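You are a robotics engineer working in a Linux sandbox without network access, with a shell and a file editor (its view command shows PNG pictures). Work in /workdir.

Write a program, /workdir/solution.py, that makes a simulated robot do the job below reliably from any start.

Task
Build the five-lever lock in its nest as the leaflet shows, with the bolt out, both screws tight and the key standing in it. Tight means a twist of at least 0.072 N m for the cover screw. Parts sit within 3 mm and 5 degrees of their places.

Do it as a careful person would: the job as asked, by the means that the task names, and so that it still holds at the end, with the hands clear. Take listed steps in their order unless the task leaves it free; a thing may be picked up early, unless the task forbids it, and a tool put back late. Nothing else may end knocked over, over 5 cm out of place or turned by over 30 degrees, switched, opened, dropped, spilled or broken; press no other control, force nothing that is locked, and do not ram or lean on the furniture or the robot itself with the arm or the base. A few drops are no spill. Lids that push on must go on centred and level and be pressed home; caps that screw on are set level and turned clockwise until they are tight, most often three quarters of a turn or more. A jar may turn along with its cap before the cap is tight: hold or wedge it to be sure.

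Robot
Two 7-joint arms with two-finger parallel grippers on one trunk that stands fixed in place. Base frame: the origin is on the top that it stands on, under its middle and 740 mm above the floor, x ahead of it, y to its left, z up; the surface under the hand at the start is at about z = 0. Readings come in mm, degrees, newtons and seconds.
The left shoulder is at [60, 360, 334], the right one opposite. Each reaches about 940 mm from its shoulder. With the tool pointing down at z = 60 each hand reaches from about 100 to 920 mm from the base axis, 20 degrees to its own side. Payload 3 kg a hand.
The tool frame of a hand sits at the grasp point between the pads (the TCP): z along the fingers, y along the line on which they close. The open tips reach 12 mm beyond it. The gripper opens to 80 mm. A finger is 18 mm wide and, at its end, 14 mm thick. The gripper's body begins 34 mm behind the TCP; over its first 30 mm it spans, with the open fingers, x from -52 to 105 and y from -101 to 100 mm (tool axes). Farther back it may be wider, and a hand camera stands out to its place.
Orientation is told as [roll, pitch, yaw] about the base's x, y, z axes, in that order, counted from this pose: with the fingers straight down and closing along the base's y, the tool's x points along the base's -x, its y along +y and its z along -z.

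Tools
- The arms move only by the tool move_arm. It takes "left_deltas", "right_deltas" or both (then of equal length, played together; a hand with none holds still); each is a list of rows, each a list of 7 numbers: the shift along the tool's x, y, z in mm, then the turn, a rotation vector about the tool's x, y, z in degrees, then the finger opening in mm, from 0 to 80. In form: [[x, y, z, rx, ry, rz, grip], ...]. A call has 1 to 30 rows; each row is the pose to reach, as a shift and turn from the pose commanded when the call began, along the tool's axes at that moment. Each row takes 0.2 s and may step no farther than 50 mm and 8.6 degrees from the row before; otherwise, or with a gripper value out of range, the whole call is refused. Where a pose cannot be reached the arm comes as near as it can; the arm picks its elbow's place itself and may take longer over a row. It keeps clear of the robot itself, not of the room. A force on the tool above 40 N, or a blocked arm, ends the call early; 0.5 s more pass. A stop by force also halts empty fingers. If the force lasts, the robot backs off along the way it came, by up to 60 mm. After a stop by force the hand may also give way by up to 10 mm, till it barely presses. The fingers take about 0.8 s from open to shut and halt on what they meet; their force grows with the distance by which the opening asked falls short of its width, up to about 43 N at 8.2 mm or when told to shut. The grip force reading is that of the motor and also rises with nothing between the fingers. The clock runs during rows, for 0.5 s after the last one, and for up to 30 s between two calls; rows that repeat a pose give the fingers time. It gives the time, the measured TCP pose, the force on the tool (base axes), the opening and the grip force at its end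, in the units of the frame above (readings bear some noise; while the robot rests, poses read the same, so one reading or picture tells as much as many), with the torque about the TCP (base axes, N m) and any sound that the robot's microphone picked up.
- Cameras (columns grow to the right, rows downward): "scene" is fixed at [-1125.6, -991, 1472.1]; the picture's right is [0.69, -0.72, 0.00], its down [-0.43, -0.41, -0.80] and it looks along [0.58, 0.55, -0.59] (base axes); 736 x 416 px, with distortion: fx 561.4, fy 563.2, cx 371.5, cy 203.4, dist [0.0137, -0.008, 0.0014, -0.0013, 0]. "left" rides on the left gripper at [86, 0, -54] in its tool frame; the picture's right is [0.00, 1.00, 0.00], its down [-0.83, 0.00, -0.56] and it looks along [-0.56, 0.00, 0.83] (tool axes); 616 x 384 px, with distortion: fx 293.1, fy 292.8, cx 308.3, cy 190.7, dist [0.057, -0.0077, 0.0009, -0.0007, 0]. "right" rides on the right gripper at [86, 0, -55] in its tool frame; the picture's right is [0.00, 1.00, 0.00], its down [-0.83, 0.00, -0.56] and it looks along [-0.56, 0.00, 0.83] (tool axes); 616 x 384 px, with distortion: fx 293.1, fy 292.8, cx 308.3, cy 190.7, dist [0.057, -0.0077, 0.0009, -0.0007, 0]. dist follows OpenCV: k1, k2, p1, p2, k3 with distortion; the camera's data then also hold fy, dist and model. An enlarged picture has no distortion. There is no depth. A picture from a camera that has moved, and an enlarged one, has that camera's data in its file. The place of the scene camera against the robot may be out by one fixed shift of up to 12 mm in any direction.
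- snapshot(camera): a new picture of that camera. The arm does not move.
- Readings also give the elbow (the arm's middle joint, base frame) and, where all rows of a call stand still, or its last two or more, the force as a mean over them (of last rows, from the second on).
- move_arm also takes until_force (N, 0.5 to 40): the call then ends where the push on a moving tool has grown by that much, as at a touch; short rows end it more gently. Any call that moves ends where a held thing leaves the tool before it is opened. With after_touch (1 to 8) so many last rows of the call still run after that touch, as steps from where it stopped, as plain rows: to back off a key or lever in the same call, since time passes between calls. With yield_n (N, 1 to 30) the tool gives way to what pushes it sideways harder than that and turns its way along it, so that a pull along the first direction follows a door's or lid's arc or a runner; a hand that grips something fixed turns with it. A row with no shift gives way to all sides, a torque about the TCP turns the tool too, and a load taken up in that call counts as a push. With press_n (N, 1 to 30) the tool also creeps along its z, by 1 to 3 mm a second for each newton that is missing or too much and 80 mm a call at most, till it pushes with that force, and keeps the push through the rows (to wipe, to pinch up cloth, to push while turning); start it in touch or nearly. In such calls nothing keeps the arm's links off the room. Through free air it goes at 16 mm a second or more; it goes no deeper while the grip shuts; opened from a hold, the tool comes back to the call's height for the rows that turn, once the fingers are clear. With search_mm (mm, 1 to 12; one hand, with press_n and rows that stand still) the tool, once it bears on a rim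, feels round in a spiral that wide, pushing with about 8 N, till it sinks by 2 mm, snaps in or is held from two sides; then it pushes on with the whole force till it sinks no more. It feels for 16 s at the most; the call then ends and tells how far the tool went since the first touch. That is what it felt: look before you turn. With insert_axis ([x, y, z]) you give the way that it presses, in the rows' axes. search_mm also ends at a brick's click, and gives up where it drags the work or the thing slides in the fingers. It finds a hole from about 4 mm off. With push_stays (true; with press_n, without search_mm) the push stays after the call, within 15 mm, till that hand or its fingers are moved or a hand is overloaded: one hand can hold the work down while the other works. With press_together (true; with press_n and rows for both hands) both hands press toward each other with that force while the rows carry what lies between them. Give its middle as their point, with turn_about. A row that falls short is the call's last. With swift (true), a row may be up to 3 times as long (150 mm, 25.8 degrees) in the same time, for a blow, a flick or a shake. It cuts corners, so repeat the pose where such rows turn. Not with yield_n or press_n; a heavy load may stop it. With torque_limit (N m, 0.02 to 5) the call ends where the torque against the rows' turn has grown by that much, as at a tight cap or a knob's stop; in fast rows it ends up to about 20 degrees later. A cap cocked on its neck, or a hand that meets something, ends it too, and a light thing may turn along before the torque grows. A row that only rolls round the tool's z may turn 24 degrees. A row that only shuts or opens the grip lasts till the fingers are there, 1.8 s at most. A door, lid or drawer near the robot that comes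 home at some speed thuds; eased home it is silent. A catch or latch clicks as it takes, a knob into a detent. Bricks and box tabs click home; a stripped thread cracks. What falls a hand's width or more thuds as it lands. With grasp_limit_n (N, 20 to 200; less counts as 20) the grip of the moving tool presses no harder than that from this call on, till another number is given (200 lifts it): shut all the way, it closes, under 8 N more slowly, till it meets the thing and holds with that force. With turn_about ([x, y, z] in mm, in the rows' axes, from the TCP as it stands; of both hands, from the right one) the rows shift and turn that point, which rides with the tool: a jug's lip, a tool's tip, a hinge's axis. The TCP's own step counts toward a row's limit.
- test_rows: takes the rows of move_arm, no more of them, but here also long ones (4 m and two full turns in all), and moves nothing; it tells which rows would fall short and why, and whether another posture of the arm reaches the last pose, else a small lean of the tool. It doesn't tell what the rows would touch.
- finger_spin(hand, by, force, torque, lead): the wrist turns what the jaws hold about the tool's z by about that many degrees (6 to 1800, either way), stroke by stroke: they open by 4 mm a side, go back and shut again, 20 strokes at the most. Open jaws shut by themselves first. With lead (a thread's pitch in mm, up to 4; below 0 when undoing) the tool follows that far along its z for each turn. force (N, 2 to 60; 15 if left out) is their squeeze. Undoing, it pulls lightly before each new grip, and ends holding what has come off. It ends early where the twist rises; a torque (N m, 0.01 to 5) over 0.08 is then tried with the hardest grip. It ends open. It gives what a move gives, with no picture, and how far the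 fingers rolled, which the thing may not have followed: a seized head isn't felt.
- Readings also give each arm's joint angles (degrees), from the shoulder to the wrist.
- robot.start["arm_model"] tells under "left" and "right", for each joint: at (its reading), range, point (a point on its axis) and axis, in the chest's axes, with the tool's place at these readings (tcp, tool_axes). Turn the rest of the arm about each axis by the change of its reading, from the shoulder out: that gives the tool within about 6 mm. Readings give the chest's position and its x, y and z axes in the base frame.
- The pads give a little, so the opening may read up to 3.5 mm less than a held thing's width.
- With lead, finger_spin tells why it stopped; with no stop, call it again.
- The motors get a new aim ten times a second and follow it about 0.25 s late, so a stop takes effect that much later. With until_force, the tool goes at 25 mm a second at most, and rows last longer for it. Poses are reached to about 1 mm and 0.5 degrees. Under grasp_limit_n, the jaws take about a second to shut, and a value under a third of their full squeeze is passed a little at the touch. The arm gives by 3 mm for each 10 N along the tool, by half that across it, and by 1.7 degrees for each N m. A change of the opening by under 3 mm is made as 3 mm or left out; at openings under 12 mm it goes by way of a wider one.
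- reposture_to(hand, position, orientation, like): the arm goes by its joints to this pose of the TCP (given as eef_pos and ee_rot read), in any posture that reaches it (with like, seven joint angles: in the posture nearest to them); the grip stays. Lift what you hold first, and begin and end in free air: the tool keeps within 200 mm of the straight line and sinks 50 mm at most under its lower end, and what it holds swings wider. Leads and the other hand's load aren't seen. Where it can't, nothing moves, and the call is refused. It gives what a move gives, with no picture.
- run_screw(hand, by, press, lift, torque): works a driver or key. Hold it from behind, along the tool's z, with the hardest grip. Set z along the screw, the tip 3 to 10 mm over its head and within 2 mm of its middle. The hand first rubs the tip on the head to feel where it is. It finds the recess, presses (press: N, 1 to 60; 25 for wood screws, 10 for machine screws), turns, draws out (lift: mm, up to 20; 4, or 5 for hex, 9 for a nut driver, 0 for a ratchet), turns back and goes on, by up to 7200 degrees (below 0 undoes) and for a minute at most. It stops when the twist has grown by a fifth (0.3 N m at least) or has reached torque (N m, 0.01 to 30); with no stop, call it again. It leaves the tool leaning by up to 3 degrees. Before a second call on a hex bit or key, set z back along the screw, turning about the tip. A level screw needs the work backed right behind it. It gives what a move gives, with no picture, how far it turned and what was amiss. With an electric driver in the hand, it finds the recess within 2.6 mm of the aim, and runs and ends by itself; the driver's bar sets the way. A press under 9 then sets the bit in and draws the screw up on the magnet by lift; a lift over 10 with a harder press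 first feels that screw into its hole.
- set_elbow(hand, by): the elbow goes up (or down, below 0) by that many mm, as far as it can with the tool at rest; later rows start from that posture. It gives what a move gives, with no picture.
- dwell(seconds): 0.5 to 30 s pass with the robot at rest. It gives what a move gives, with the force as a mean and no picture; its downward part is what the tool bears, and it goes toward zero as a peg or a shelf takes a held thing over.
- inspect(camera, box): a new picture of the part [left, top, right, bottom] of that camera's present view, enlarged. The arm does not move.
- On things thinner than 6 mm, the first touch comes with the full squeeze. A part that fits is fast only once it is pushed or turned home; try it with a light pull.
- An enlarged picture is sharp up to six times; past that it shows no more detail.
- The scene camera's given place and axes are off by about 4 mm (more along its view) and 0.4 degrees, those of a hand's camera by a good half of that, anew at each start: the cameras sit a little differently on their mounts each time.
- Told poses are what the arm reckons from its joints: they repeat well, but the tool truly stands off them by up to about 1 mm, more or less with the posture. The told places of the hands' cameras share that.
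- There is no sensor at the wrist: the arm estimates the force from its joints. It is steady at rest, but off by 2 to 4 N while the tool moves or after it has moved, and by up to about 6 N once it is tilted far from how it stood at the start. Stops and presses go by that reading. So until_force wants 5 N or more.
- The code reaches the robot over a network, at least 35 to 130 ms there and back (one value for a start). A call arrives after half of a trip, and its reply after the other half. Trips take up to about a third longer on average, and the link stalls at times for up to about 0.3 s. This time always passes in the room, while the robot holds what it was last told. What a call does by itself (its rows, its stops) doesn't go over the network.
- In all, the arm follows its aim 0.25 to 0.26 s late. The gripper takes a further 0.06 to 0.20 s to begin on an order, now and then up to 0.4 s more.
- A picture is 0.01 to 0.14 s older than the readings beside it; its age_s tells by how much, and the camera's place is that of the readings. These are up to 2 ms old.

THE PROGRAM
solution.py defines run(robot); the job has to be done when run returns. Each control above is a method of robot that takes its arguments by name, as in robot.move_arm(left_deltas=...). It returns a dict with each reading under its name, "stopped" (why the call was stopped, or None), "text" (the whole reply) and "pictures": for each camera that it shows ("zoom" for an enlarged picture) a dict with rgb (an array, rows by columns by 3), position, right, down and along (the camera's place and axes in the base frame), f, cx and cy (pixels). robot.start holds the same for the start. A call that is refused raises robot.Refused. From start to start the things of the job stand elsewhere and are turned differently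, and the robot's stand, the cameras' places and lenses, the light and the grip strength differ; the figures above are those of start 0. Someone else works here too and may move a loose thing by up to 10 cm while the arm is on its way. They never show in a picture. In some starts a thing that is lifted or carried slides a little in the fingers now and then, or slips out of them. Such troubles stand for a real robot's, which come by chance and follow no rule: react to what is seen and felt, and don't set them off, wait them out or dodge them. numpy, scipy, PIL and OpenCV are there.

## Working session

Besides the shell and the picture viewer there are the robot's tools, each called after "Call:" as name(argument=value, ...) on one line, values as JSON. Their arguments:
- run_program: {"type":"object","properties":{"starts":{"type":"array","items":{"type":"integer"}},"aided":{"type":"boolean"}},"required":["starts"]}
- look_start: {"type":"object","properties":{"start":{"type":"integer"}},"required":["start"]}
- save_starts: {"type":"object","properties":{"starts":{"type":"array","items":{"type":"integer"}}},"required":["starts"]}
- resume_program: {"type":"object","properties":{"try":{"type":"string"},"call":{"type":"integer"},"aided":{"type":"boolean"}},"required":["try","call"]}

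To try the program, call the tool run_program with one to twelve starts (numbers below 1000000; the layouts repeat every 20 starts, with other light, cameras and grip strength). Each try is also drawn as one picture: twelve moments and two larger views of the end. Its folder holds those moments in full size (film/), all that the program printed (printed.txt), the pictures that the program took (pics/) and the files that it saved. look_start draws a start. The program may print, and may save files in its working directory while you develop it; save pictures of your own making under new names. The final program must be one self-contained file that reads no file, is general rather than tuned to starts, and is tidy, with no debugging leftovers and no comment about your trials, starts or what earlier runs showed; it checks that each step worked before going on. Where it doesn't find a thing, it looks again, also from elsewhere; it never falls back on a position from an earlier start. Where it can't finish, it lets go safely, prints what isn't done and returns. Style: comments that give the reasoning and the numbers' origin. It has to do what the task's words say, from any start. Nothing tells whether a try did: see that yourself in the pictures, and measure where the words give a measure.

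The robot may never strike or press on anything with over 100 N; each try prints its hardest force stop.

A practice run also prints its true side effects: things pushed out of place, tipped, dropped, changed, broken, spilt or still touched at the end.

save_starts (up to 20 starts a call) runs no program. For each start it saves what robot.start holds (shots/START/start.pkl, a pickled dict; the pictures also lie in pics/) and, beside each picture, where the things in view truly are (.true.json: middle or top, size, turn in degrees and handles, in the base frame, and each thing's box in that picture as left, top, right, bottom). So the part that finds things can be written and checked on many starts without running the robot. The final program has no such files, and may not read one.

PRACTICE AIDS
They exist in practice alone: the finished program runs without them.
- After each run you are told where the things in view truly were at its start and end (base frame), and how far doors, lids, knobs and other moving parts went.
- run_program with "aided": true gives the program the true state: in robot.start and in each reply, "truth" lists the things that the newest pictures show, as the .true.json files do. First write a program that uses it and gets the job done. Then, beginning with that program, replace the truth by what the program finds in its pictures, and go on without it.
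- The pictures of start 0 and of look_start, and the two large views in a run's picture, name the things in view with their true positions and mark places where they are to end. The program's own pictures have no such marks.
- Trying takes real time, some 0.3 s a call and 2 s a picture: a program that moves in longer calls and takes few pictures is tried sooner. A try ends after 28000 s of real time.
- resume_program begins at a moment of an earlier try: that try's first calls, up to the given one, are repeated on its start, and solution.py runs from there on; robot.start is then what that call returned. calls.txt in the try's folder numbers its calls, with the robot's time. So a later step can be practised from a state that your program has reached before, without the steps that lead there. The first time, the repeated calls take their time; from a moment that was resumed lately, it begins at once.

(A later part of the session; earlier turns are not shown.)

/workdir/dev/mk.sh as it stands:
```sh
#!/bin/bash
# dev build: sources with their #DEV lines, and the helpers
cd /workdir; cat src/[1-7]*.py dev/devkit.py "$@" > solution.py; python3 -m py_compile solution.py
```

```bash
cd /workdir; cat src/60_find.py
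```

```text
# ----------------------------------------------------------------------------------------------
# The workplace: getting about and finding things
# ----------------------------------------------------------------------------------------------

LYING = (3, 3, 0.7, 0.25, 0.25, 5)  # the arm's own error leaves the bench's height and tilt a little open
ANYHOW = (3, 3, 4, 8, 8, 5)
SEEN = 0.5  # true fits show 0.6 to 0.95 of the expected edges, false ones under 0.45
CERTAIN = 1.4  # a merit (0 to 2) that false fits hardly reach even in a wide search


class Workplace:
    def __init__(self, robot):
        self.hands = self.left, self.right = Hand(robot, 'left'), Hand(robot, 'right')
        self.leaflet, self.carton = Thing('leaflet', LEAFLET, 8), Thing('carton', CARTON, 4)
        self.nest, self.case = Thing('nest', NEST), Thing('case', CASE, 2.5)
        self.rack, self.block = Thing('rack', RACK), Thing('key block', BLOCK, 2.5)
        self.driver = Thing('screwdriver', DRIVER, rests=[shift(z=6) @ turn(ry=87)])
        self.bolt, self.levers, self.curtain, self.cover, self.screws, self.key = lock_parts()
        self.parts = [self.bolt, *self.levers, self.curtain, self.cover, *self.screws, self.key]
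        self.tall = [self.leaflet, self.carton, Thing('mast', MAST, pose=np.eye(4))]
        self.tall += [Thing('arm', ARM_FOOT, pose=shift(*hand.shoulder[:2]) @ shift(-10)) for hand in self.hands]
        self.room = Room([*self.tall, self.nest, self.case, self.rack, self.block, self.driver, *self.parts])
        self.done = set()  # the parts that are in the lock
        self.sightings = []  # all poses at which the case has been seen

    # -- getting about

    def way(self, hand, A, B, opening):
        """Poses from A up, across as low as is clear, and down to B; None if there is no way.

        A load travels low, so that it comes to no harm if it slips.
        """
        low, wanted = (min(A[2, 3], B[2, 3]), 10) if hand.part else (70, 25)

        def wall_room(sag):
            return min(35, *(self.room.to_walls(hand.body(T, opening)) for T in hand.arc_way(A, B, low, 60, sag))) - sag / 3

        sag = max(range(0, 201, 25), key=wall_room)
        for room, top in ((wanted, low + 160), (3, 450)):
            for height in np.arange(low, top, 12):
                across = hand.arc_way(A, B, height, 20, sag)
                if all(self.room.clearance(hand.body(T, opening), hand.part) >= room for T in across):
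                    return hand.arc_way(A, B, height, 25 if hand.part else 40, sag)
        return None

    def elbow_room(self, hand, joints):
        return Room((self.leaflet, self.carton), self.room.corner).clearance(hand.links(joints))

    def awkwardness(self, hand, joints):
        """0 with the elbow straight above the arm and the links clear of everything; 1 is uneasy."""
        _, shoulder, _, elbow, wrist, _, _ = hand.arm.place(joints)[1]
        across = np.cross(wrist - shoulder, Z)
        aside = (elbow - shoulder) @ across / np.linalg.norm(across)
        spare = np.minimum(joints - hand.arm.limits[:, 0], hand.arm.limits[:, 1] - joints)
        return (aside / 110) ** 2 + np.maximum(0, 5 - spare).sum() / 5 + max(0, 20 - self.elbow_room(hand, joints)) / 7

    def easiest(self, hand, joints, poses):
        """The joints' track through these poses and its awkwardness, after a change of posture at the first if that pays."""
        def tried(start, effort):
            track = hand.arm.follow(start, poses)
            return max(self.awkwardness(hand, q) for q in track[::-2]) + (track[-1][2] / 70) ** 2 + effort, track

        options = [tried(joints, 0)]
        for third in (0, -25, 25, -50, 50):
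            if min(cost for cost, _ in options) > (1.2 if hand.part else 0.6):
                start = hand.arm.swivelled(joints, third)
                # On the way there the tool strays by about 10 mm for 40 degrees of joint 3.
                strays = [hand.arm.place(q)[0] for q in np.linspace(joints, start, 5)]
                room = min(self.room.clearance(hand.body(T, hand.opening), hand.part) for T in strays[1:4])
                if apart(strays[-1], strays[0])[0] < 1 and room > 5:
                    options.append(tried(start, 0.3))
        return min(options, key=lambda option: option[0])

    def limber(self, hand, poses):
        """Give the arm, in free air, the posture from which it gets through these poses most easily.

        Returns whether it is at ease then.
        """
        cost, track = self.easiest(hand, hand.joints, [hand.aim, *poses])
        if track[0] is not hand.joints:
            q = hand.joints  #DEV
            hand.reposture(track[0])
            log('   limber', hand.side, '%.1f' % cost, q.round(), hand.joints.round(), 'REFUSED' if abs(hand.joints - track[0]).max() > 12 else '')  #DEV
        elif cost > 1.5: log('   awkward', hand.side, '%.1f' % cost, hand.joints.round())  #DEV
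        return cost < 1.5 and abs(hand.joints - track[0]).max() < 12

    def travel(self, hand, target, opening=None):
        """Bring the tool to the target by a clear way, mending the arm's posture as it drifts."""
        opening = hand.opening if opening is None else opening
        across = self.way(hand, hand.aim, target, max(opening, hand.opening))
        if across is None:
            raise Trouble('there is no clear way for the %s hand' % hand.side)
        pace = 25 if hand.part else 45
        up = steps(hand.aim, across[0], pace) + [across[0]]  # a repeated row keeps the arm from cutting the corner
        poses = up + [T for A, B in zip(across, across[1:]) for T in steps(A, B, 48, 8.4)]
        poses += [across[-1]] + steps(across[-1], target, pace)
        openings = [hand.opening] * len(up) + [opening] * (len(poses) - len(up))
        while poses:
            n = 8 if self.limber(hand, poses) else 4  # a few rows at a time: the controller also swerves from the other arm
            track = hand.arm.follow(hand.joints, [hand.aim, *poses[:n]])
            room = [self.elbow_room(hand, joints) for joints in track]
            if min(room) < min(0, room[0] - 2):  # nothing would stop a forearm that hits a wall
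                raise Trouble('there is no room for the %s elbow' % hand.side)
            if not hand.play(poses[:n], openings[:n]):
                raise Trouble('the %s arm was stopped on its way' % hand.side)
            if abs(track[-1] - hand.joints).max() > 12: log('   foretold', track[-1].round(), hand.joints.round())  #DEV
            poses, openings = poses[n:], openings[n:]

    def park(self, hand):
        """The left hand waits high up, since a wall stands at its side; the right one swings outward."""
        home = tool_pose((370, 400, 480)) if hand is self.left else tool_pose((340, -830, 430), yaw=-55)
        if apart(hand.aim, home)[0] > 20:
            self.travel(hand, home, 80)

    def alone(self, hand):
        self.park(self.right if hand is self.left else self.left)

    def crowding(self, hand, T):
        """0 away from the other arm.  The controller keeps a wrist about 250 mm from that arm's shoulder."""
        other = self.right if hand is self.left else self.left
        return max(0, 260 - np.linalg.norm(apply(T, (0, 0, -207)) - other.shoulder)) / 10

    def reaches(self, hand, targets, opening):
        """Whether the empty hand gets to the first of these poses and on through the others."""
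        across = self.way(hand, hand.aim, targets[0], max(opening, hand.opening))
        if across is None:
            return False
        cost, track = self.easiest(hand, hand.joints, [hand.aim, *across, targets[0]])
        if cost > 2.5 + self.awkwardness(hand, hand.joints) or self.easiest(hand, track[-1], targets)[0] > 2.5:
            log('   uneasy', hand.side, '%.1f' % cost, track[-1].round())  #DEV
            return False
        self.alone(hand)
        return hand.can_follow(across[::3] + across[-1:] + list(targets))

    def vantage(self, place, distance):
        """Bring a camera over this place, with room for a step aside; return its hand."""
        options = []
        for hand, pitch, yaw, more in itertools.product(self.hands, (25, 5), (0, 45, -45, 90, -90), (0, 90)):
            T = tool_pose((0, 0, 0), pitch=pitch, yaw=yaw)
            # The middle of what the fingers leave free lies 25 degrees from the tool's z.
            T[:3, 3] = place - apply(T, hand.mount[:3, 3] + (distance + more) * turn(ry=-25)[:3, 2])
            cost = hand.strain(T) + (25 - pitch) / 15 + abs(yaw) / 60 + more / 40 + apart(hand.aim, T)[0] / 200
            options.append((cost, hand, T))
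        for cost, hand, T in sorted(options, key=lambda option: option[0]):
            poses = [T, T @ shift(y=70)]
            if cost < math.inf and all(self.room.clearance(hand.body(P, 80)) > 15 for P in poses) and self.reaches(hand, poses, 80):
                with contextlib.suppress(Trouble):
                    self.travel(hand, T, 80)
                    return hand
        return None

    # -- finding

    @staticmethod
    def peaks(thing, sight, rests, mask, keep):
        """The best (score, pose) of a thing in the area (x0, x1, y0, y1) of a view, at any heading."""
        shape, cell, (view, (x0, x1, y0, y1)), peaks = thing.shape, thing.cell, sight, []
        nx, ny = (math.ceil(side / min(220 * cell, 320)) for side in (x1 - x0, y1 - y0))
        dx, dy = (x1 - x0) / nx, (y1 - y0) / ny
        for i, j, rest in itertools.product(range(nx), range(ny), rests):
            T = shift(*(np.array([x0 + (i + 0.5) * dx, y0 + (j + 0.5) * dy]) - apply(rest, shape.ball[0])[:2])) @ rest
            peaks += scan(view, shape, spun(shape, T, cell), max(dx, dy) / 2 + 5, cell, keep, mask)
        return sorted(peaks, key=lambda peak: -peak[0])

    def sweep(self, thing, sights, screens, rests=None, keep=3):
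        """Search whole areas of views for a thing that lies as usual; return fits, the best first."""
        shape, cell, fits = thing.shape, thing.cell, []
        peaks = [(*peak, sight[0]) for sight in sights
                 for peak in self.peaks(thing, sight, rests or thing.rests[:1], sight[0].unexplained(screens), keep)]
        for score, T, view in sorted(peaks, key=lambda peak: -peak[0])[:keep]:
            fine = max(cell / 2.5, 0.8)
            T = scan(view, shape, spun(shape, T, fine, math.degrees(2.5 * cell / shape.ball[1])), 3 * cell, fine, 1)[0][1]
            fit = refine([view], shape, T, (cell, cell, 0.1, 0.1, 0.1, 2), np.multiply((2, 1.2, 0.8, 0.5), max(fine, 1)), screens)
            fit.merit = score + fit.quality
            if thing.matches(view, fit.pose):
                fits.append(fit)
        return sorted(fits, key=lambda fit: -fit.merit)

    @staticmethod
    def near(view, thing, guesses, reach, spread, sweep, screens, keep=6):
        """Fit the thing within reach mm of the guessed poses, turned by up to sweep degrees."""
        shape, cell = thing.shape, max(thing.cell / 2.5, 1 / view.scale(guesses[0][:3, 3]))
        starts = guesses[:1]
        for group in filter(None, (guesses[:2], guesses[2:])):  # the likeliest two must not be crowded out
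            peaks = scan(view, shape, [U for T in group for U in spun(shape, T, cell, sweep)], reach, cell, keep)
            starts += [T for score, T in peaks if score > 0.7 * peaks[0][0]]
        fits = [thing.fit([view], T, spread, screens) for T in starts]
        return best(fit for fit in fits if thing.matches(view, fit.pose))

    def closer(self, hand, thing, guesses, reach, spread=LYING, sweep=8, screens=None):
        """Take an enlarged picture and fit the thing near the guessed poses."""
        view = hand.look(np.concatenate([apply(T, thing.shape.points[::5]) for T in guesses]), reach)
        screens = self.room.screens(thing) if screens is None else screens
        fit = self.near(view, thing, guesses, reach, spread, sweep, screens)
        keep(view, thing.name, fit, screens)  #DEV
        return fit

    def stereo(self, hand, part, first, doubt=12):
        """Add a view from the hand's new place to the first fit, whose height may be off by doubt mm.

        Returns None if the part isn't there.
        """
        shape, middle = part.shape, part.shape.ball[0]
        ray = apply(first.pose, middle) - first.views[0].eye[:3, 3]
        guesses = [shift(*(ray * dz / ray[2])) @ first.pose for dz in sorted(np.arange(-doubt, doubt + 0.1, 0.75), key=abs)]
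        view = hand.look(np.concatenate([apply(T, shape.points) for T in guesses[-2:]]), 6)
        views, screens = first.views + [view], self.room.screens(part)
        T = part.tidied(max(guesses, key=lambda T: part.likeness(view, T)))
        about = frame(apply(T, middle))
        fit = part.fit(views, T, ANYHOW, screens)
        # Small tilts are measured poorly, and a part lies flat more likely than not.
        up = max((rest[2, :3] for rest in part.rests), key=lambda up: up @ T[2, :3])
        flat = about @ frame(axes=Rotation.align_vectors([Z], [T[:3, :3] @ up])[0].as_matrix()) @ inv(about) @ T
        flat = part.fit(views, flat, (2, 2, 2, 0.25, 0.25, 4), screens)
        fit = flat if flat.quality > fit.quality - 0.04 else fit
        keep(view, part.name + ' stereo', fit, screens, 'flat' if fit is flat else 'TILTED (flat %.2f)' % flat.quality)  #DEV
        if fit.quality < SEEN or self.is_other(part, fit.pose, 6):
            return None
        # Two views tell the height to 0.9 mm, what it lies on to 0.6 mm; and nothing is sunk into what it lies on.
        gap, ray = self.room.gap_under(part, fit.pose), apply(fit.pose, middle) - view.eye[:3, 3]
        error = min(0, apply(fit.pose, shape.points)[:, 2].min() + 0.8)
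        if fit is flat and -8 < gap < 2.5:
            error = min(0.65 * gap, gap + 0.9)
        fit.pose = part.tidied(shift(*(-error * ray / ray[2])) @ fit.pose)
        return fit

    def in_lock(self, T):
        return np.linalg.norm((T - self.case.pose)[:2, 3]) < 62

    def case_view(self, hand):
        view = hand.look(apply(self.case.pose, self.case.shape.points), 4)
        view.screens += [(hand.part.shape, view.tool @ hand.held)] if hand.part else []
        return view

    def refit_case(self, hand, *earlier):
        """Measure the case in the posture at hand, since the arm's error differs by up to 2 mm; return the change.

        The fit starts from the middle of all sightings, so that errors don't add up from one to the next.
        """
        usual = np.median(self.sightings, 0)
        usual = frame(usual[:3, 3]) @ turn(rz=heading(usual))
        shape, views = self.case.shape, [*earlier, self.case_view(hand)]
        screens = self.room.screens(self.case, self.nest, hand.part)
        guesses = [T for view in views for _, T in scan(view, shape, [usual], 3.5, 0.6, 1)] + [usual]
        fit = best(refine(views, shape, T, (1, 1, 0.4, 0.1, 0.1, 0.2), (1.2, 0.8, 0.5, 0.35, 0.3), screens) for T in guesses)
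        for view in earlier: keep_all(view, 'case first', [(shape, fit.pose, (0, 255, 0), screens)], screens)  #DEV
        keep(views[-1], 'case', fit, screens, 'change %s' % to_six(inv(self.case.pose) @ fit.pose))  #DEV
        self.sightings.append(fit.pose if fit.quality > SEEN + 0.1 else usual)
        change = self.sightings[-1] @ inv(self.case.pose)
        self.case.pose = self.nest.pose = self.sightings[-1]
        for part in self.done:
            part.pose = change @ part.pose
        return change

    def screw_guesses(self, sights, part):
        """Screws mirror the bench, so from afar they show as small bright spots rather than by their outline."""
        screens = self.room.screens(part)
        found = [(strength, place) for view, (x0, x1, y0, y1) in sights for strength, place in spots(view, screens)
                 if strength > 0.12 and x0 < place[0] < x1 and y0 < place[1] < y1]
        log('  spots', ' '.join('%.2f(%d,%d)' % (s, *p[:2]) for s, p in found))  #DEV
        return [shift(*place[:2]) @ shift(*-apply(part.rests[0], SCREW.ball[0])[:2]) @ part.rests[0]
                for _, place in sorted(found, key=lambda spot: -spot[0])]

    def is_other(self, part, T, within):
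        """Whether a screw found at T is likely to be the other one, or one of those that fix things to the bench."""
        others = [screw.middle() for screw in self.screws if screw is not part and screw.pose is not None]
        others += [apply(thing.pose, P) for thing in self.room.things if thing.pose is not None for P in thing.shape.fixings]
        return part in self.screws and any(np.hypot(*(P - apply(T, SCREW.ball[0]))[:2]) < within for P in others)

    def survey(self):
        """Look over the whole bench from high up."""
        ahead = []
        for hand in self.hands:
            hand.go(raised(hand.aim, 420 - hand.aim[2, 3]))  # above the leaflet, wherever it stands
        for hand in self.hands:
            hand.go(tool_pose((380, 280 * hand.sign, 420), pitch=-5))
            ahead.append((hand.picture((0, 0), hand.picture_size), (380, 760, *sorted((-50 * hand.sign, 600 * hand.sign)))))
        for hand, y in zip(self.hands, (110, -220)):  # here each camera sees what the other's fingers hide
            hand.go(tool_pose((365, y, 400), pitch=34))
            if not hand.calibrate():
                hand.go(tool_pose((400, y, 400)))
                hand.calibrate()
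                hand.go(tool_pose((365, y, 400), pitch=34))
        for view, _ in ahead:
            view.eye = view.tool @ view.hand.mount
        left, right = self.left.panorama(), self.right.panorama()
        sights = [(left, (20, 600, -55, 560)), (right, (20, 600, -600, -55))]
        crossed = [(right, (20, 600, -55, 250)), (left, (20, 600, -360, -55))]

        def note(thing, *choices, on=None, **options):
            """Search these sets of views in turn; return the hand that saw the thing."""
            for choice in choices:
                fits = self.sweep(thing, choice, self.room.screens(thing, on), **options)
                if fits: log('  survey', thing.name, to_six(fits[0].pose), 'merit %.2f q %.2f' % (fits[0].merit, fits[0].quality))  #DEV
                if fits and fits[0].merit > 0.85:
                    thing.pose, thing.sure = fits[0].pose, True
                    return fits[0].views[0].hand
            return None

        note(self.leaflet, ahead[:1], ahead[1:], sights)
        note(self.carton, ahead[1:], ahead[:1])
        hand = note(self.nest, sights, crossed)
        fit = hand and self.closer(hand, self.case, [self.nest.pose, self.nest.pose @ turn(rz=180)], 6, sweep=2)
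        if not fit or fit.quality < SEEN:
            raise Trouble('the case was not found')
        self.case.pose = self.nest.pose = fit.pose
        self.room.corner = fit.pose @ ROOM_CORNER
        self.sightings.append(fit.pose)
        if note(self.rack, sights, crossed):
            outline = apply(self.rack.pose, RACK.points)
            area = np.c_[outline.min(0), outline.max(0)][:2].ravel()
            for lever in self.levers:
                note(lever, [(left, area)], [(right, area)], on=self.rack, rests=[shift(z=12)], keep=6)
        note(self.cover, sights, crossed)
        hand = note(self.block, sights, crossed)
        if hand:  # the key stands at one end of its block, 3 mm above the bench
            fits = [self.closer(hand, self.key, [self.block.pose @ turn(rz=a) @ shift(25.5, 2, 3)], 6, (2, 2, 1, 2, 2, 3), 5) for a in (0, 180)]
            if best(fits).quality > SEEN:
                self.key.pose, self.key.sure = best(fits).pose, True
        note(self.driver, sights, ahead)
        note(self.bolt, sights, crossed, ahead)
        note(self.curtain, sights, crossed)
        for choice in (sights, crossed):
            guesses = [(T, sight[0].hand) for sight in choice for T in self.screw_guesses([sight], self.screws[1])]
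            for T, hand in sorted(guesses, key=lambda guess: apart(guess[0], self.case.pose)[0]):
                screw = next((screw for screw in self.screws if screw.pose is None), None)
                if screw and not self.is_other(screw, T, 12):
                    fit = self.closer(hand, screw, [T], 9, sweep=180)
                    if fit and fit.quality > SEEN + 0.03:
                        screw.pose, screw.sure = screw.tidied(fit.pose), True
        for view in (left, right): keep_all(view, 'panorama', self.room.screens())  #DEV

    # -- finding a part that is lost

    def variants(self, view, part, T):
        """Poses that look much like T in this view: tilted, and down on the bench or up on the lock."""
        middle = apply(T, part.shape.ball[0])
        ray = middle - view.eye[:3, 3]
        if part in self.screws:
            poses = [frame(middle) @ turn(ry=a) @ frame(-SCREW.ball[0]) for a in (77, 0, 20, 38, 56, 100, 180)]
        else:
            tilts = [(0, 0)] + [tilt for a, n in ((14, 6), (30, 8), (46, 12)) for tilt in arc(0, 0, a, n=n)]
            poses = [frame(middle) @ turn(*tilt) @ frame(-middle) @ T for tilt in tilts]
        return [shift(*(ray * (z - apply(U, part.shape.points)[:, 2].min()) / ray[2])) @ U for U in poses for z in (4, 26)]

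    def ranked(self, part, fits):
        """The fits that are worth a second look, the best first and one for each place.

        A false fit borrows most of its edges from other things, so those count for less; but not
        at the part's own place, where it lines up with them.
        """
        fits = [fit for fit in fits if fit and fit.quality > 0.35 and not self.is_other(part, fit.pose, 5)]
        for fit in fits:
            view = fit.views[0]
            u, v = view.project(apply(fit.pose, part.shape.points[view.visible(part.shape, fit.pose)])).round().astype(int).T
            own = view.between_edges(self.room.screens(part))[v, u].sum() / max(len(u), 1)
            near_home = np.linalg.norm(apply(fit.pose - part.resting(self.case.pose), part.shape.ball[0])[:2]) < 8
            fit.credit = fit.merit * (1 if near_home else min(1, 0.3 + own))
        kept = []
        for fit in sorted(fits, key=lambda fit: -fit.credit):
            if all(np.linalg.norm(apply(fit.pose - other.pose, part.shape.ball[0])[:2]) > 5 for other in kept):
                kept.append(fit)
        return kept

    def candidates(self, part, sight, screens):
        """Fits of a part that may lie anyhow, and on anything, in one area of a view."""
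        view, (x0, x1, y0, y1) = sight
        small, middle = part in self.screws, part.shape.ball[0]
        guesses = self.screw_guesses([sight], part)[:2] if small else []
        rests = [raised(rest, z) for rest in part.rests for z in (3, 26)]
        for _, T in self.peaks(part, sight, rests, view.between_edges(self.room.screens(part)), 8):
            crowd = sum(np.linalg.norm(apply(T - U, middle)[:2]) < 0.4 * part.shape.ball[1] + 3 for U in guesses)
            if crowd < 2 - small and len(guesses) < 6 + 6 * small:
                guesses.append(T)
        guesses.insert(2, part.resting(self.case.pose))
        if part.pose is not None:  # it may have dropped straight down
            guesses.insert(2, raised(part.pose, 4 - apply(part.pose, part.shape.points)[:, 2].min()))
        fits = []
        for T in guesses:
            x, y, _ = apply(T, middle)
            if x0 - 30 < x < x1 + 30 and y0 - 30 < y < y1 + 30 and not self.is_other(part, T, 6):
                poses = self.variants(view, part, T)
                poses = [T, poses[0], poses[-1]] if small else poses
                fits += self.ranked(part, [self.near(view, part, poses, 7, ANYHOW, 180 if small else 12, screens, 3)])
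                if fits and fits[-1].credit > CERTAIN + 0.1:
                    break
        return self.ranked(part, fits)

    def look_round(self, part, place, reaches):
        """Search for a part within so many mm of this place; return the best fit from two views, or None."""
        hand = self.vantage(place, 2.3 * max(reaches))
        if hand is None:
            return None
        # Till two views tell the part's height, there is no knowing what else could hide it.
        tall = [(thing.shape, thing.pose) for thing in self.tall if thing.pose is not None]
        fits = []
        for reach in reaches:
            view = hand.look([place], reach + part.shape.ball[1] / 2)
            sight = view, np.repeat(place[:2], 2) + (-reach, reach, -reach, reach)
            keep_round(sight, part, self.room.screens(part))  #DEV
            for fit in self.candidates(part, sight, tall)[:3]:
                poses = [fit.pose, *self.variants(view, part, fit.pose)]
                fits = self.ranked(part, [*fits, self.closer(hand, part, poses, 7, ANYHOW, 180 if part in self.screws else 6, tall)])
                if fits and fits[0].credit > CERTAIN:
                    break
            if fits and fits[0].credit > CERTAIN:
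                break
        if fits:
            hand.go(hand.aim @ shift(y=70))
        fits = self.ranked(part, [self.stereo(hand, part, fit, 30) for fit in fits[:3] if fit.credit > 0.7 * fits[0].credit])
        log('  look_round', *['%.2f' % fit.credit for fit in fits])  #DEV
        if fits and self.in_lock(fits[0].pose):
            self.refit_case(hand)
        return fits[0] if fits else None

    def locate(self, part):
        """Find a part again: near where it was (it may have been moved by 100 mm), else anywhere.

        A doubtful fit is taken only if nothing better shows elsewhere.
        """
        start = self.case.middle() if part.pose is None else part.middle()
        places = [np.array([x, self.case.pose[1, 3] + y, 10.0]) for x in (170, 400) for y in (-400, -150, 100, 350)]
        rounds = [(place, (140,)) for place in sorted(places, key=lambda place: np.linalg.norm(place - start))]
        if part.pose is not None:
            rounds.insert(0, (np.r_[start[:2], 10], (45, 125)))
        fits = []
        for i, (place, reaches) in enumerate(rounds):
            fits = sorted(filter(None, [*fits, self.look_round(part, place, reaches)]), key=lambda fit: -fit.credit)
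            if fits and fits[0].credit > CERTAIN - 0.15 - 0.08 * i:
                break
        part.pose, part.sure = fits[0].pose if fits else None, bool(fits)
        if not fits:
            raise Trouble('the %s was not found' % part.name)
```

```bash
cd /workdir; cat src/40_room.py
```

```text
# ----------------------------------------------------------------------------------------------
# The things on the bench, how the parts are held, and how much room there is
# ----------------------------------------------------------------------------------------------

class Thing:
    """cell is the grid (mm) on which it is searched for; rests are the ways it can lie, the usual one first."""

    def __init__(self, name, shape, cell=3.0, rests=(np.eye(4),), pose=None):
        self.name, self.shape, self.cell, self.rests, self.pose = name, shape, cell, rests, pose

    def middle(self):
        return apply(self.pose, self.shape.ball[0])

    def matches(self, view, T):
        return True

    def likeness(self, view, T):
        return view.agreement(self.shape, T)

    def fit(self, views, T, spread, screens):
        return refine(views, self.shape, T, spread, screens=screens, about=frame(apply(T, self.shape.ball[0])))


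@dataclasses.dataclass(eq=False)
class Hold:
    """The pads close along the axis on the point; they reach so far below it, and the part's faces so far above it."""
    point: tuple
    axis: np.ndarray
    width: float
    below: float
    above: float
    skew: float = 0  # the jaws may stand askew by this angle, for shutting them swings a light part round
    steepest: float = 90  # the most that the tool may lean


class Part(Thing):
    """A thing to build in.  place is given in the case's frame; it is lined up entry mm above that."""
    pitches = (20, 10, 30, 0, 40, -10, 46, -20, -30)  # best first: the camera sees more from higher up
    squeeze = 200  # N, the hardest grip
    sink = -0.6  # how far the fingertips may reach below its underside
    let_go = 0.0  # how far above its place it is released
    slack = 6  # how much the jaws open for that
    doubt = 4  # how far it may be seen to have slid along the camera's line of sight
    rolls = ()  # where it is round, it can roll between the pads about these axes of its own
    wobble = 0.25  # the sine of a tilt that level jaws still square up
    tip = 22  # from how steep a tilt it still falls flat when it is let go on the bench
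    loose = (1.8, 1.6, 3, 4)  # how far off its place it may seem: sideways, in height, tilted and turned

    def __init__(self, name, shape, cell, rests, holds, place, entry):
        super().__init__(name, shape, cell, rests)
        self.holds, self.place, self.entry = holds, place, entry
        self.flats = rests[:1]  # the ways in which it is put down on the bench
        self.sure = False  # whether its pose is good enough to plan a grasp

    def goals(self, case):
        return [(case @ self.place, 0)]

    def nearest_goal(self, goal, T):
        """Of the goals that are as good as this one, the one nearest to the pose T."""
        return goal

    def resting(self, case):
        """Where it comes to lie once it is let go in its place."""
        return case @ self.place

    def tidied(self, T):
        """Of the poses that look alike, the one that the holds are meant for."""
        return T

    def is_home(self, case, T):
        """Within the task's 3 mm and 5 degrees; a part that hangs on a rim is 2.4 mm or more too high."""
        off = to_six(inv(self.resting(case)) @ T)
        return (np.abs([np.hypot(*off[:2]), off[2], np.hypot(*off[3:5]), off[5]]) < self.loose).all()

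    def set_downs(self, flat):
        """Poses on the bench from which it falls into this one, each with its tilt.

        Near the bench the tool can swing through only 80 degrees, too few to right a part that has toppled.
        """
        if self.pose[2, :3] @ flat[2, :3] > 0.7:
            return [(flat, 0)]
        about = frame(self.shape.ball[0])
        tilted = [(flat @ about @ turn(*(a * hold.axis)) @ inv(about), abs(a))
                  for hold in self.holds for a in np.multiply((-0.5, 0.5, -1, 1), self.tip)]
        return [(flat, 0)] + [(raised(T, -apply(T, self.shape.points)[:, 2].min()), a) for T, a in tilted]


class Lever(Part):
    sink = 1.8  # its edges are only 2 mm high
    wobble = 0
    slack = 4  # the case's wall stands right behind one finger
    tip = 74
    loose = (2.0, 2.8, 3.5, 5)  # one that hangs on a pin is 5.7 mm or more too high
    # Colour of each dot against the brass round it: logarithms of the ratios in red, green and blue.
    DOTS = {'red': (-0.14, -1.01, -0.39), 'green': (-1.28, -0.25, -0.14), 'white': (-0.02, 0.16, 0.82),
            'blue': (-1.27, -0.65, 0.76), 'black': (-1.26, -1.08, -0.37)}

    def __init__(self, colour, level):
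        holds = [Hold((-47, 0, 1), Y, 24, 2.8, 1), Hold((-23, 0, 1), X, 62, 2.8, 1)]
        # The pack starts on the bolt's 2.9 mm tail and grows by 2.3 mm a lever; the pivot ends at z = 30.
        z = FLOOR + 3 + 2.3 * level
        super().__init__(colour + ' lever', LEVERS[colour], 1.3, [np.eye(4), shift(z=2) @ turn(rx=180)], holds,
                         shift(*PIVOT, z) @ turn(rz=1.5), 32 - z)  # turned a little, to make room at the wall
        self.colour = colour
        self.let_go = max(2.5, 18.5 - z)  # on both pins by then, and the fingers' shanks still clear the rim

    def resting(self, case):
        return case @ frame(self.place[:3, 3])

    def matches(self, view, T):
        if lean(T) > 90:
            return True
        dot = [(x, y, 2) for r in (1.5, 3, 4.5) for x, y in arc(*DOT, r, n=12)]
        brass = [(x, y, 2) for x in np.linspace(-52, -26, 12) for y in (-9, 9)]
        dot, brass = (np.median(view.colours(view.project(apply(T, P))[None])[0], 0) + 5 for P in (dot, brass))
        off = np.log(dot / brass) - np.array(list(self.DOTS.values()))
        off -= 0.6 * off.mean(1, keepdims=True)  # brass shines, so its brightness tells less than its hue
        return list(self.DOTS)[np.linalg.norm(off, axis=1).argmin()] == self.colour


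class Curtain(Part):
    rolls = (Z,)

    def tidied(self, T):
        return T @ shift(z=18.5) @ turn(ry=180) if lean(T) > 100 else T  # both ends are alike


class Screw(Part):
    """It is taken by the head with the tool leaning one way, and stands upright once the tool leans the other."""
    pitches = (50, 45, 40, -30, -25, 15, 0, 28, -15)
    squeeze = 20
    let_go = 0.1
    doubt = 0  # it is too small for that
    tip = 50

    def __init__(self, name, boss):
        holds = [Hold((0, 0, 1.5), turn(rz=a)[:3, 1], 9.2, 4, 1.5) for a in (0, 90, 45, 135)]
        holds += [Hold((0, 0, 1.5), Y, 9.2, 4, 1.5, skew) for skew in (-22, 22)]
        # End to end, along a wall.  A leaning pad bears with its corner only, so then it has to be centred.
        holds += [Hold((0, y, -3.7), turn(ry=13)[:3, 2], 16.9, 4, 1.5, 0, 90 if abs(y) < 3 else 10) for y in (0, -2, 2, -5.5, 5.5)]
        # Lying, it rests on its head's rim and its tip.  Its place here is only the start of the
        # thread: the tip 4 mm into the hole.
        super().__init__(name, SCREW, 0.7, [shift(z=4.5) @ turn(ry=77), shift(z=4.2) @ turn(ry=180)], holds,
                         shift(*boss, RIM + 8), 6.5)
        self.hole = shift(*boss, RIM)

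    def likeness(self, view, T):
        return view.agreement(SCREW, T) + 2 * hue_match(view, SCREW, T)[0]

    def fit(self, views, T, spread, screens):
        """By its edges, or by its hue and then only the nearest edges, whichever fits better."""
        fits = [super().fit(views, T, spread, screens)]
        if len(views) == 1:
            about = frame(apply(T, SCREW.ball[0]))
            turned = [about @ turn(rz=a + b) @ inv(about) @ T for a in (0, -5, 5, -10, 10) for b in (0, 180)]
            T = max((hue_match(views[0], SCREW, U, 3) for U in turned), key=lambda match: match[0])[1]
        fits.append(refine(views, SCREW, T, np.minimum(spread, (0.15, 0.15, 0.3, 3, 3, 1)), (0.5, 0.4, 0.3), screens,
                           frame(apply(T, SCREW.ball[0]))))
        for fit in fits:
            hue = np.mean([hue_match(view, SCREW, fit.pose)[0] for view in views])
            fit.edge, fit.hue = fit.quality, hue  #DEV
            fit.quality, fit.merit = max(fit.quality, (fit.quality + hue) / 2), (fit.merit + 4 * hue) / 3
        return best(fits)

    def goals(self, case):
        return [(case @ self.place @ turn(rz=a), 0) for a in range(0, 360, 30)]

    def nearest_goal(self, goal, T):
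        return goal @ turn(rz=heading(inv(goal) @ T))

    def resting(self, case):
        return raised(case @ self.hole, 5)  # on the first turn of the thread

    def tidied(self, T):
        x, y = -T[2, :2] if 15 < lean(T) < 165 else T[0, :2]
        return T @ turn(rz=math.degrees(math.atan2(y, x)))

    def is_home(self, case, T):
        x, y, z = (inv(case @ self.hole) @ T)[:3, 3]
        return np.hypot(x, y) < 1.8 and -1.5 < z < 8 and lean(T) < 10


class Key(Part):
    """It is taken by the bow's rim, so that the camera sees its face and not just its edge."""
    pitches = (0, 10, 20, -10, 30, 40, -20, 46, -30)
    rolls = (X,)
    loose = (2.0, 3.0, 4, 5)  # one that stands on the curtain or the levers is 5 mm or more too high

    def __init__(self):
        super().__init__('key', KEY, 1.2, [np.eye(4), shift(z=3) @ turn(ry=90), shift(z=3) @ turn(ry=-90)],
                         [Hold((0, 0, 63.1), turn(rx=a)[:3, 1], 26, 6, 6) for a in (0, 28, -28)], shift(*KEYHOLE, FLOOR), 36)
        self.flats = self.rests[1:]

    def is_home(self, case, T):
        """The bit doesn't show once it is in, but it goes in only the right way round."""
        return super().is_home(case, T) or super().is_home(case, T @ turn(rz=180))


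def lock_parts():
    """The loose parts in the leaflet's order, steps 2 to 11."""
    bolt = Part('bolt', BOLT, 2.0, [np.eye(4), shift(z=13) @ turn(rx=90), shift(z=13) @ turn(rx=-90)],
                # By the heavy head; the tips stay 6.5 mm up, clear of the tail and of the nest's brackets.
                # Where the head lies too near the robot, the stump will do.
                [Hold((-39.35, 0, 12), X, 35.3, 5.5, 6), Hold((-53.5, 0, 12), Y, 26, 5.5, 6), Hold((-29, 0, 12), Y, 26, 5.5, 6),
                 Hold((4.2, 0, 10), X, 4, 5.5, 5), Hold((4.2, 0, 10), Y, 4, 5.5, 5)],
                shift(-14.9, 12, FLOOR), 23.5)  # thrown out: the pivot stands in the slot's inner end
    levers = [Lever(colour, level) for level, colour in enumerate(LEVERS)]
    toppled = [shift(z=7.5) @ turn(ry=90) @ turn(rz=a) for a in (-15, 195, 90, -90)]
    holds = [Hold((0, 0, 12.5), X, 15, 6, 6), Hold((0, -1.95, 12.5), Y, 18.9, 6, 6)]
    holds += [Hold((1.3 * side, -2.1, 12.5), turn(rz=15 * side)[:3, 1], 19.7, 6, 6) for side in (-1, 1)]  # level once it has toppled
    holds += [Hold((0, -2, 9.25), Z, 18.5, 6, 6)]
    curtain = Curtain('curtain', CURTAIN, 1.0, [np.eye(4), *toppled], holds, shift(*KEYHOLE, FLOOR), 5)
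    cover = Part('cover', COVER, 2.5, [np.eye(4)],  # by the escutcheon
                 [Hold((1, -23, 9), X, 16.8, 5.4, 5.3), Hold((1, -23, 9), Y, 24.9, 5.4, 5.3)], shift(z=BOSS_TOP), 5)
    screws = [Screw('screw %d' % (i + 1), boss) for i, boss in enumerate(BOSSES)]
    return bolt, levers, curtain, cover, screws, Key()


def skin(*ranges, step):
    """Points on the faces of a box."""
    P = np.stack(np.meshgrid(*(np.linspace(a, b, 1 + math.ceil((b - a) / step)) for a, b in ranges)), -1).reshape(-1, 3)
    return P[((P == P.min(0)) | (P == P.max(0))).any(1)]


def padded(points, room):
    return np.c_[points, np.full(len(points), room)]


PAD = skin((-9, 9), (0, 14.5), (-5.7, 12), step=2.3)  # a fingertip, with y counted from its gripping face


@functools.lru_cache(maxsize=None)
def hand_skin(opening):
    """Points on the hand in the tool's frame, each with the room that it should keep."""
    shank = skin((-9.5, 9.5), (8, 15), (-36, -5.7), step=4)
    shank[:, 1] += (-5.7 - shank[:, 2]) / 30 * (14 + 11 * (shank[:, 1] - 8) / 7)
    finger = np.r_[padded(PAD, 0), padded(shank, 1.5)] + (0, opening / 2, 0, 0)
    camera = skin((24, 109), (-25, 25), (-90, -49), step=8)
    camera[:, 2] = np.minimum(camera[:, 2], np.interp(camera[:, 0], (95, 109), (-49, -68)))
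    body = np.r_[skin((-24, 24), (-102, 102), (-100, -34), step=8), skin((-52.5, -30), (-16, 16), (-80, -45), step=8), camera]
    wrist = [(x, y, z) for z in range(-260, -100, 15) for x, y in arc(0, 0, 50 if z > -150 else 62)]
    return np.r_[finger, finger * (1, -1, 1, 1), padded(body, 2), padded(wrist, 8)]


def moved(T, points):
    """Apply a pose to padded points."""
    return np.c_[apply(T, points[:, :3]), points[:, 3]]


def grasp(part, hold, sign, pitch, shut=False):
    """The tool's pose for this hold, leaning by pitch about the line on which the jaws close.

    Once they are shut, the part has turned square to them.
    """
    y = part.pose[:3, :3] @ hold.axis * sign
    x = np.cross(y, Z) / np.linalg.norm(np.cross(y, Z))
    y = y if shut or abs(y[2]) > part.wobble else np.cross(Z, x)
    axes = np.c_[x, y, np.cross(x, y)]
    point = apply(part.pose, hold.point)
    below = min(hold.below, ((point - apply(part.pose, part.shape.points)) @ axes[:, 2]).max() + part.sink)
    tool = tool_pose((0, 0, 0), pitch=pitch)
    face = apply(tool, PAD[PAD[:, 1] == 0])
    lowest = face[:, 2].min()
    middle = face[face[:, 2] < lowest + below + hold.above, 0].mean()  # of the pads' share that bears
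    return frame(point, turn(rz=0 if shut else hold.skew)[:3, :3] @ axes) @ shift(-middle, 0, -below - lowest) @ tool


class Room:
    def __init__(self, things, corner=None):
        self.things, self.corner = things, corner  # the corner's x and y point into the two walls

    def screens(self, *without):
        return [(thing.shape, thing.pose) for thing in self.things if thing.pose is not None and thing not in without]

    def gap_under(self, part, pose):
        """How far the part would float at this pose over what lies under its middle."""
        x, y, top = apply(pose, part.shape.ball[0])
        column = np.array([(x, y, z) for z in np.arange(0, max(top + 3, 1), 0.3)])
        inside = np.any([shape.distance(apply(inv(T), column)) <= 0 for shape, T in self.screens(part)
                         if np.linalg.norm(apply(T, shape.ball[0]) - column[0]) < shape.ball[1] + top] + [column[:, 2] == 0], 0)
        return apply(pose, part.shape.points)[:, 2].min() - column[inside, 2].max()

    def to_walls(self, points):
        return math.inf if self.corner is None else -(apply(inv(self.corner), points[:, :3])[:, :2] + points[:, 3:]).max()

    def clearance(self, points, *without):
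        """The least room (mm, up to 30) between padded points and the walls, the bench or anything on it."""
        least = min(30.0, (points[:, 2] - points[:, 3]).min(), self.to_walls(points))
        for shape, T in self.screens(*without):
            middle, radius = shape.ball
            near = points[np.linalg.norm(points[:, :3] - apply(T, middle), axis=1) - points[:, 3] < radius + least]
            if len(near):
                least = min(least, (shape.distance(apply(inv(T), near[:, :3])) - near[:, 3]).min())
        return least
```

```bash
cd /workdir; export OPENBLAS_NUM_THREADS=1; cp -r src dev/src_v7; dev/mk.sh; tail -5 solution.py
```

```text
        try: build_in(self, part, task)
        except Trouble as t:
            print('GAVE UP', t)
            if part.pose is None: part.pose = shift(900)
    Job.build_in = lenient
```

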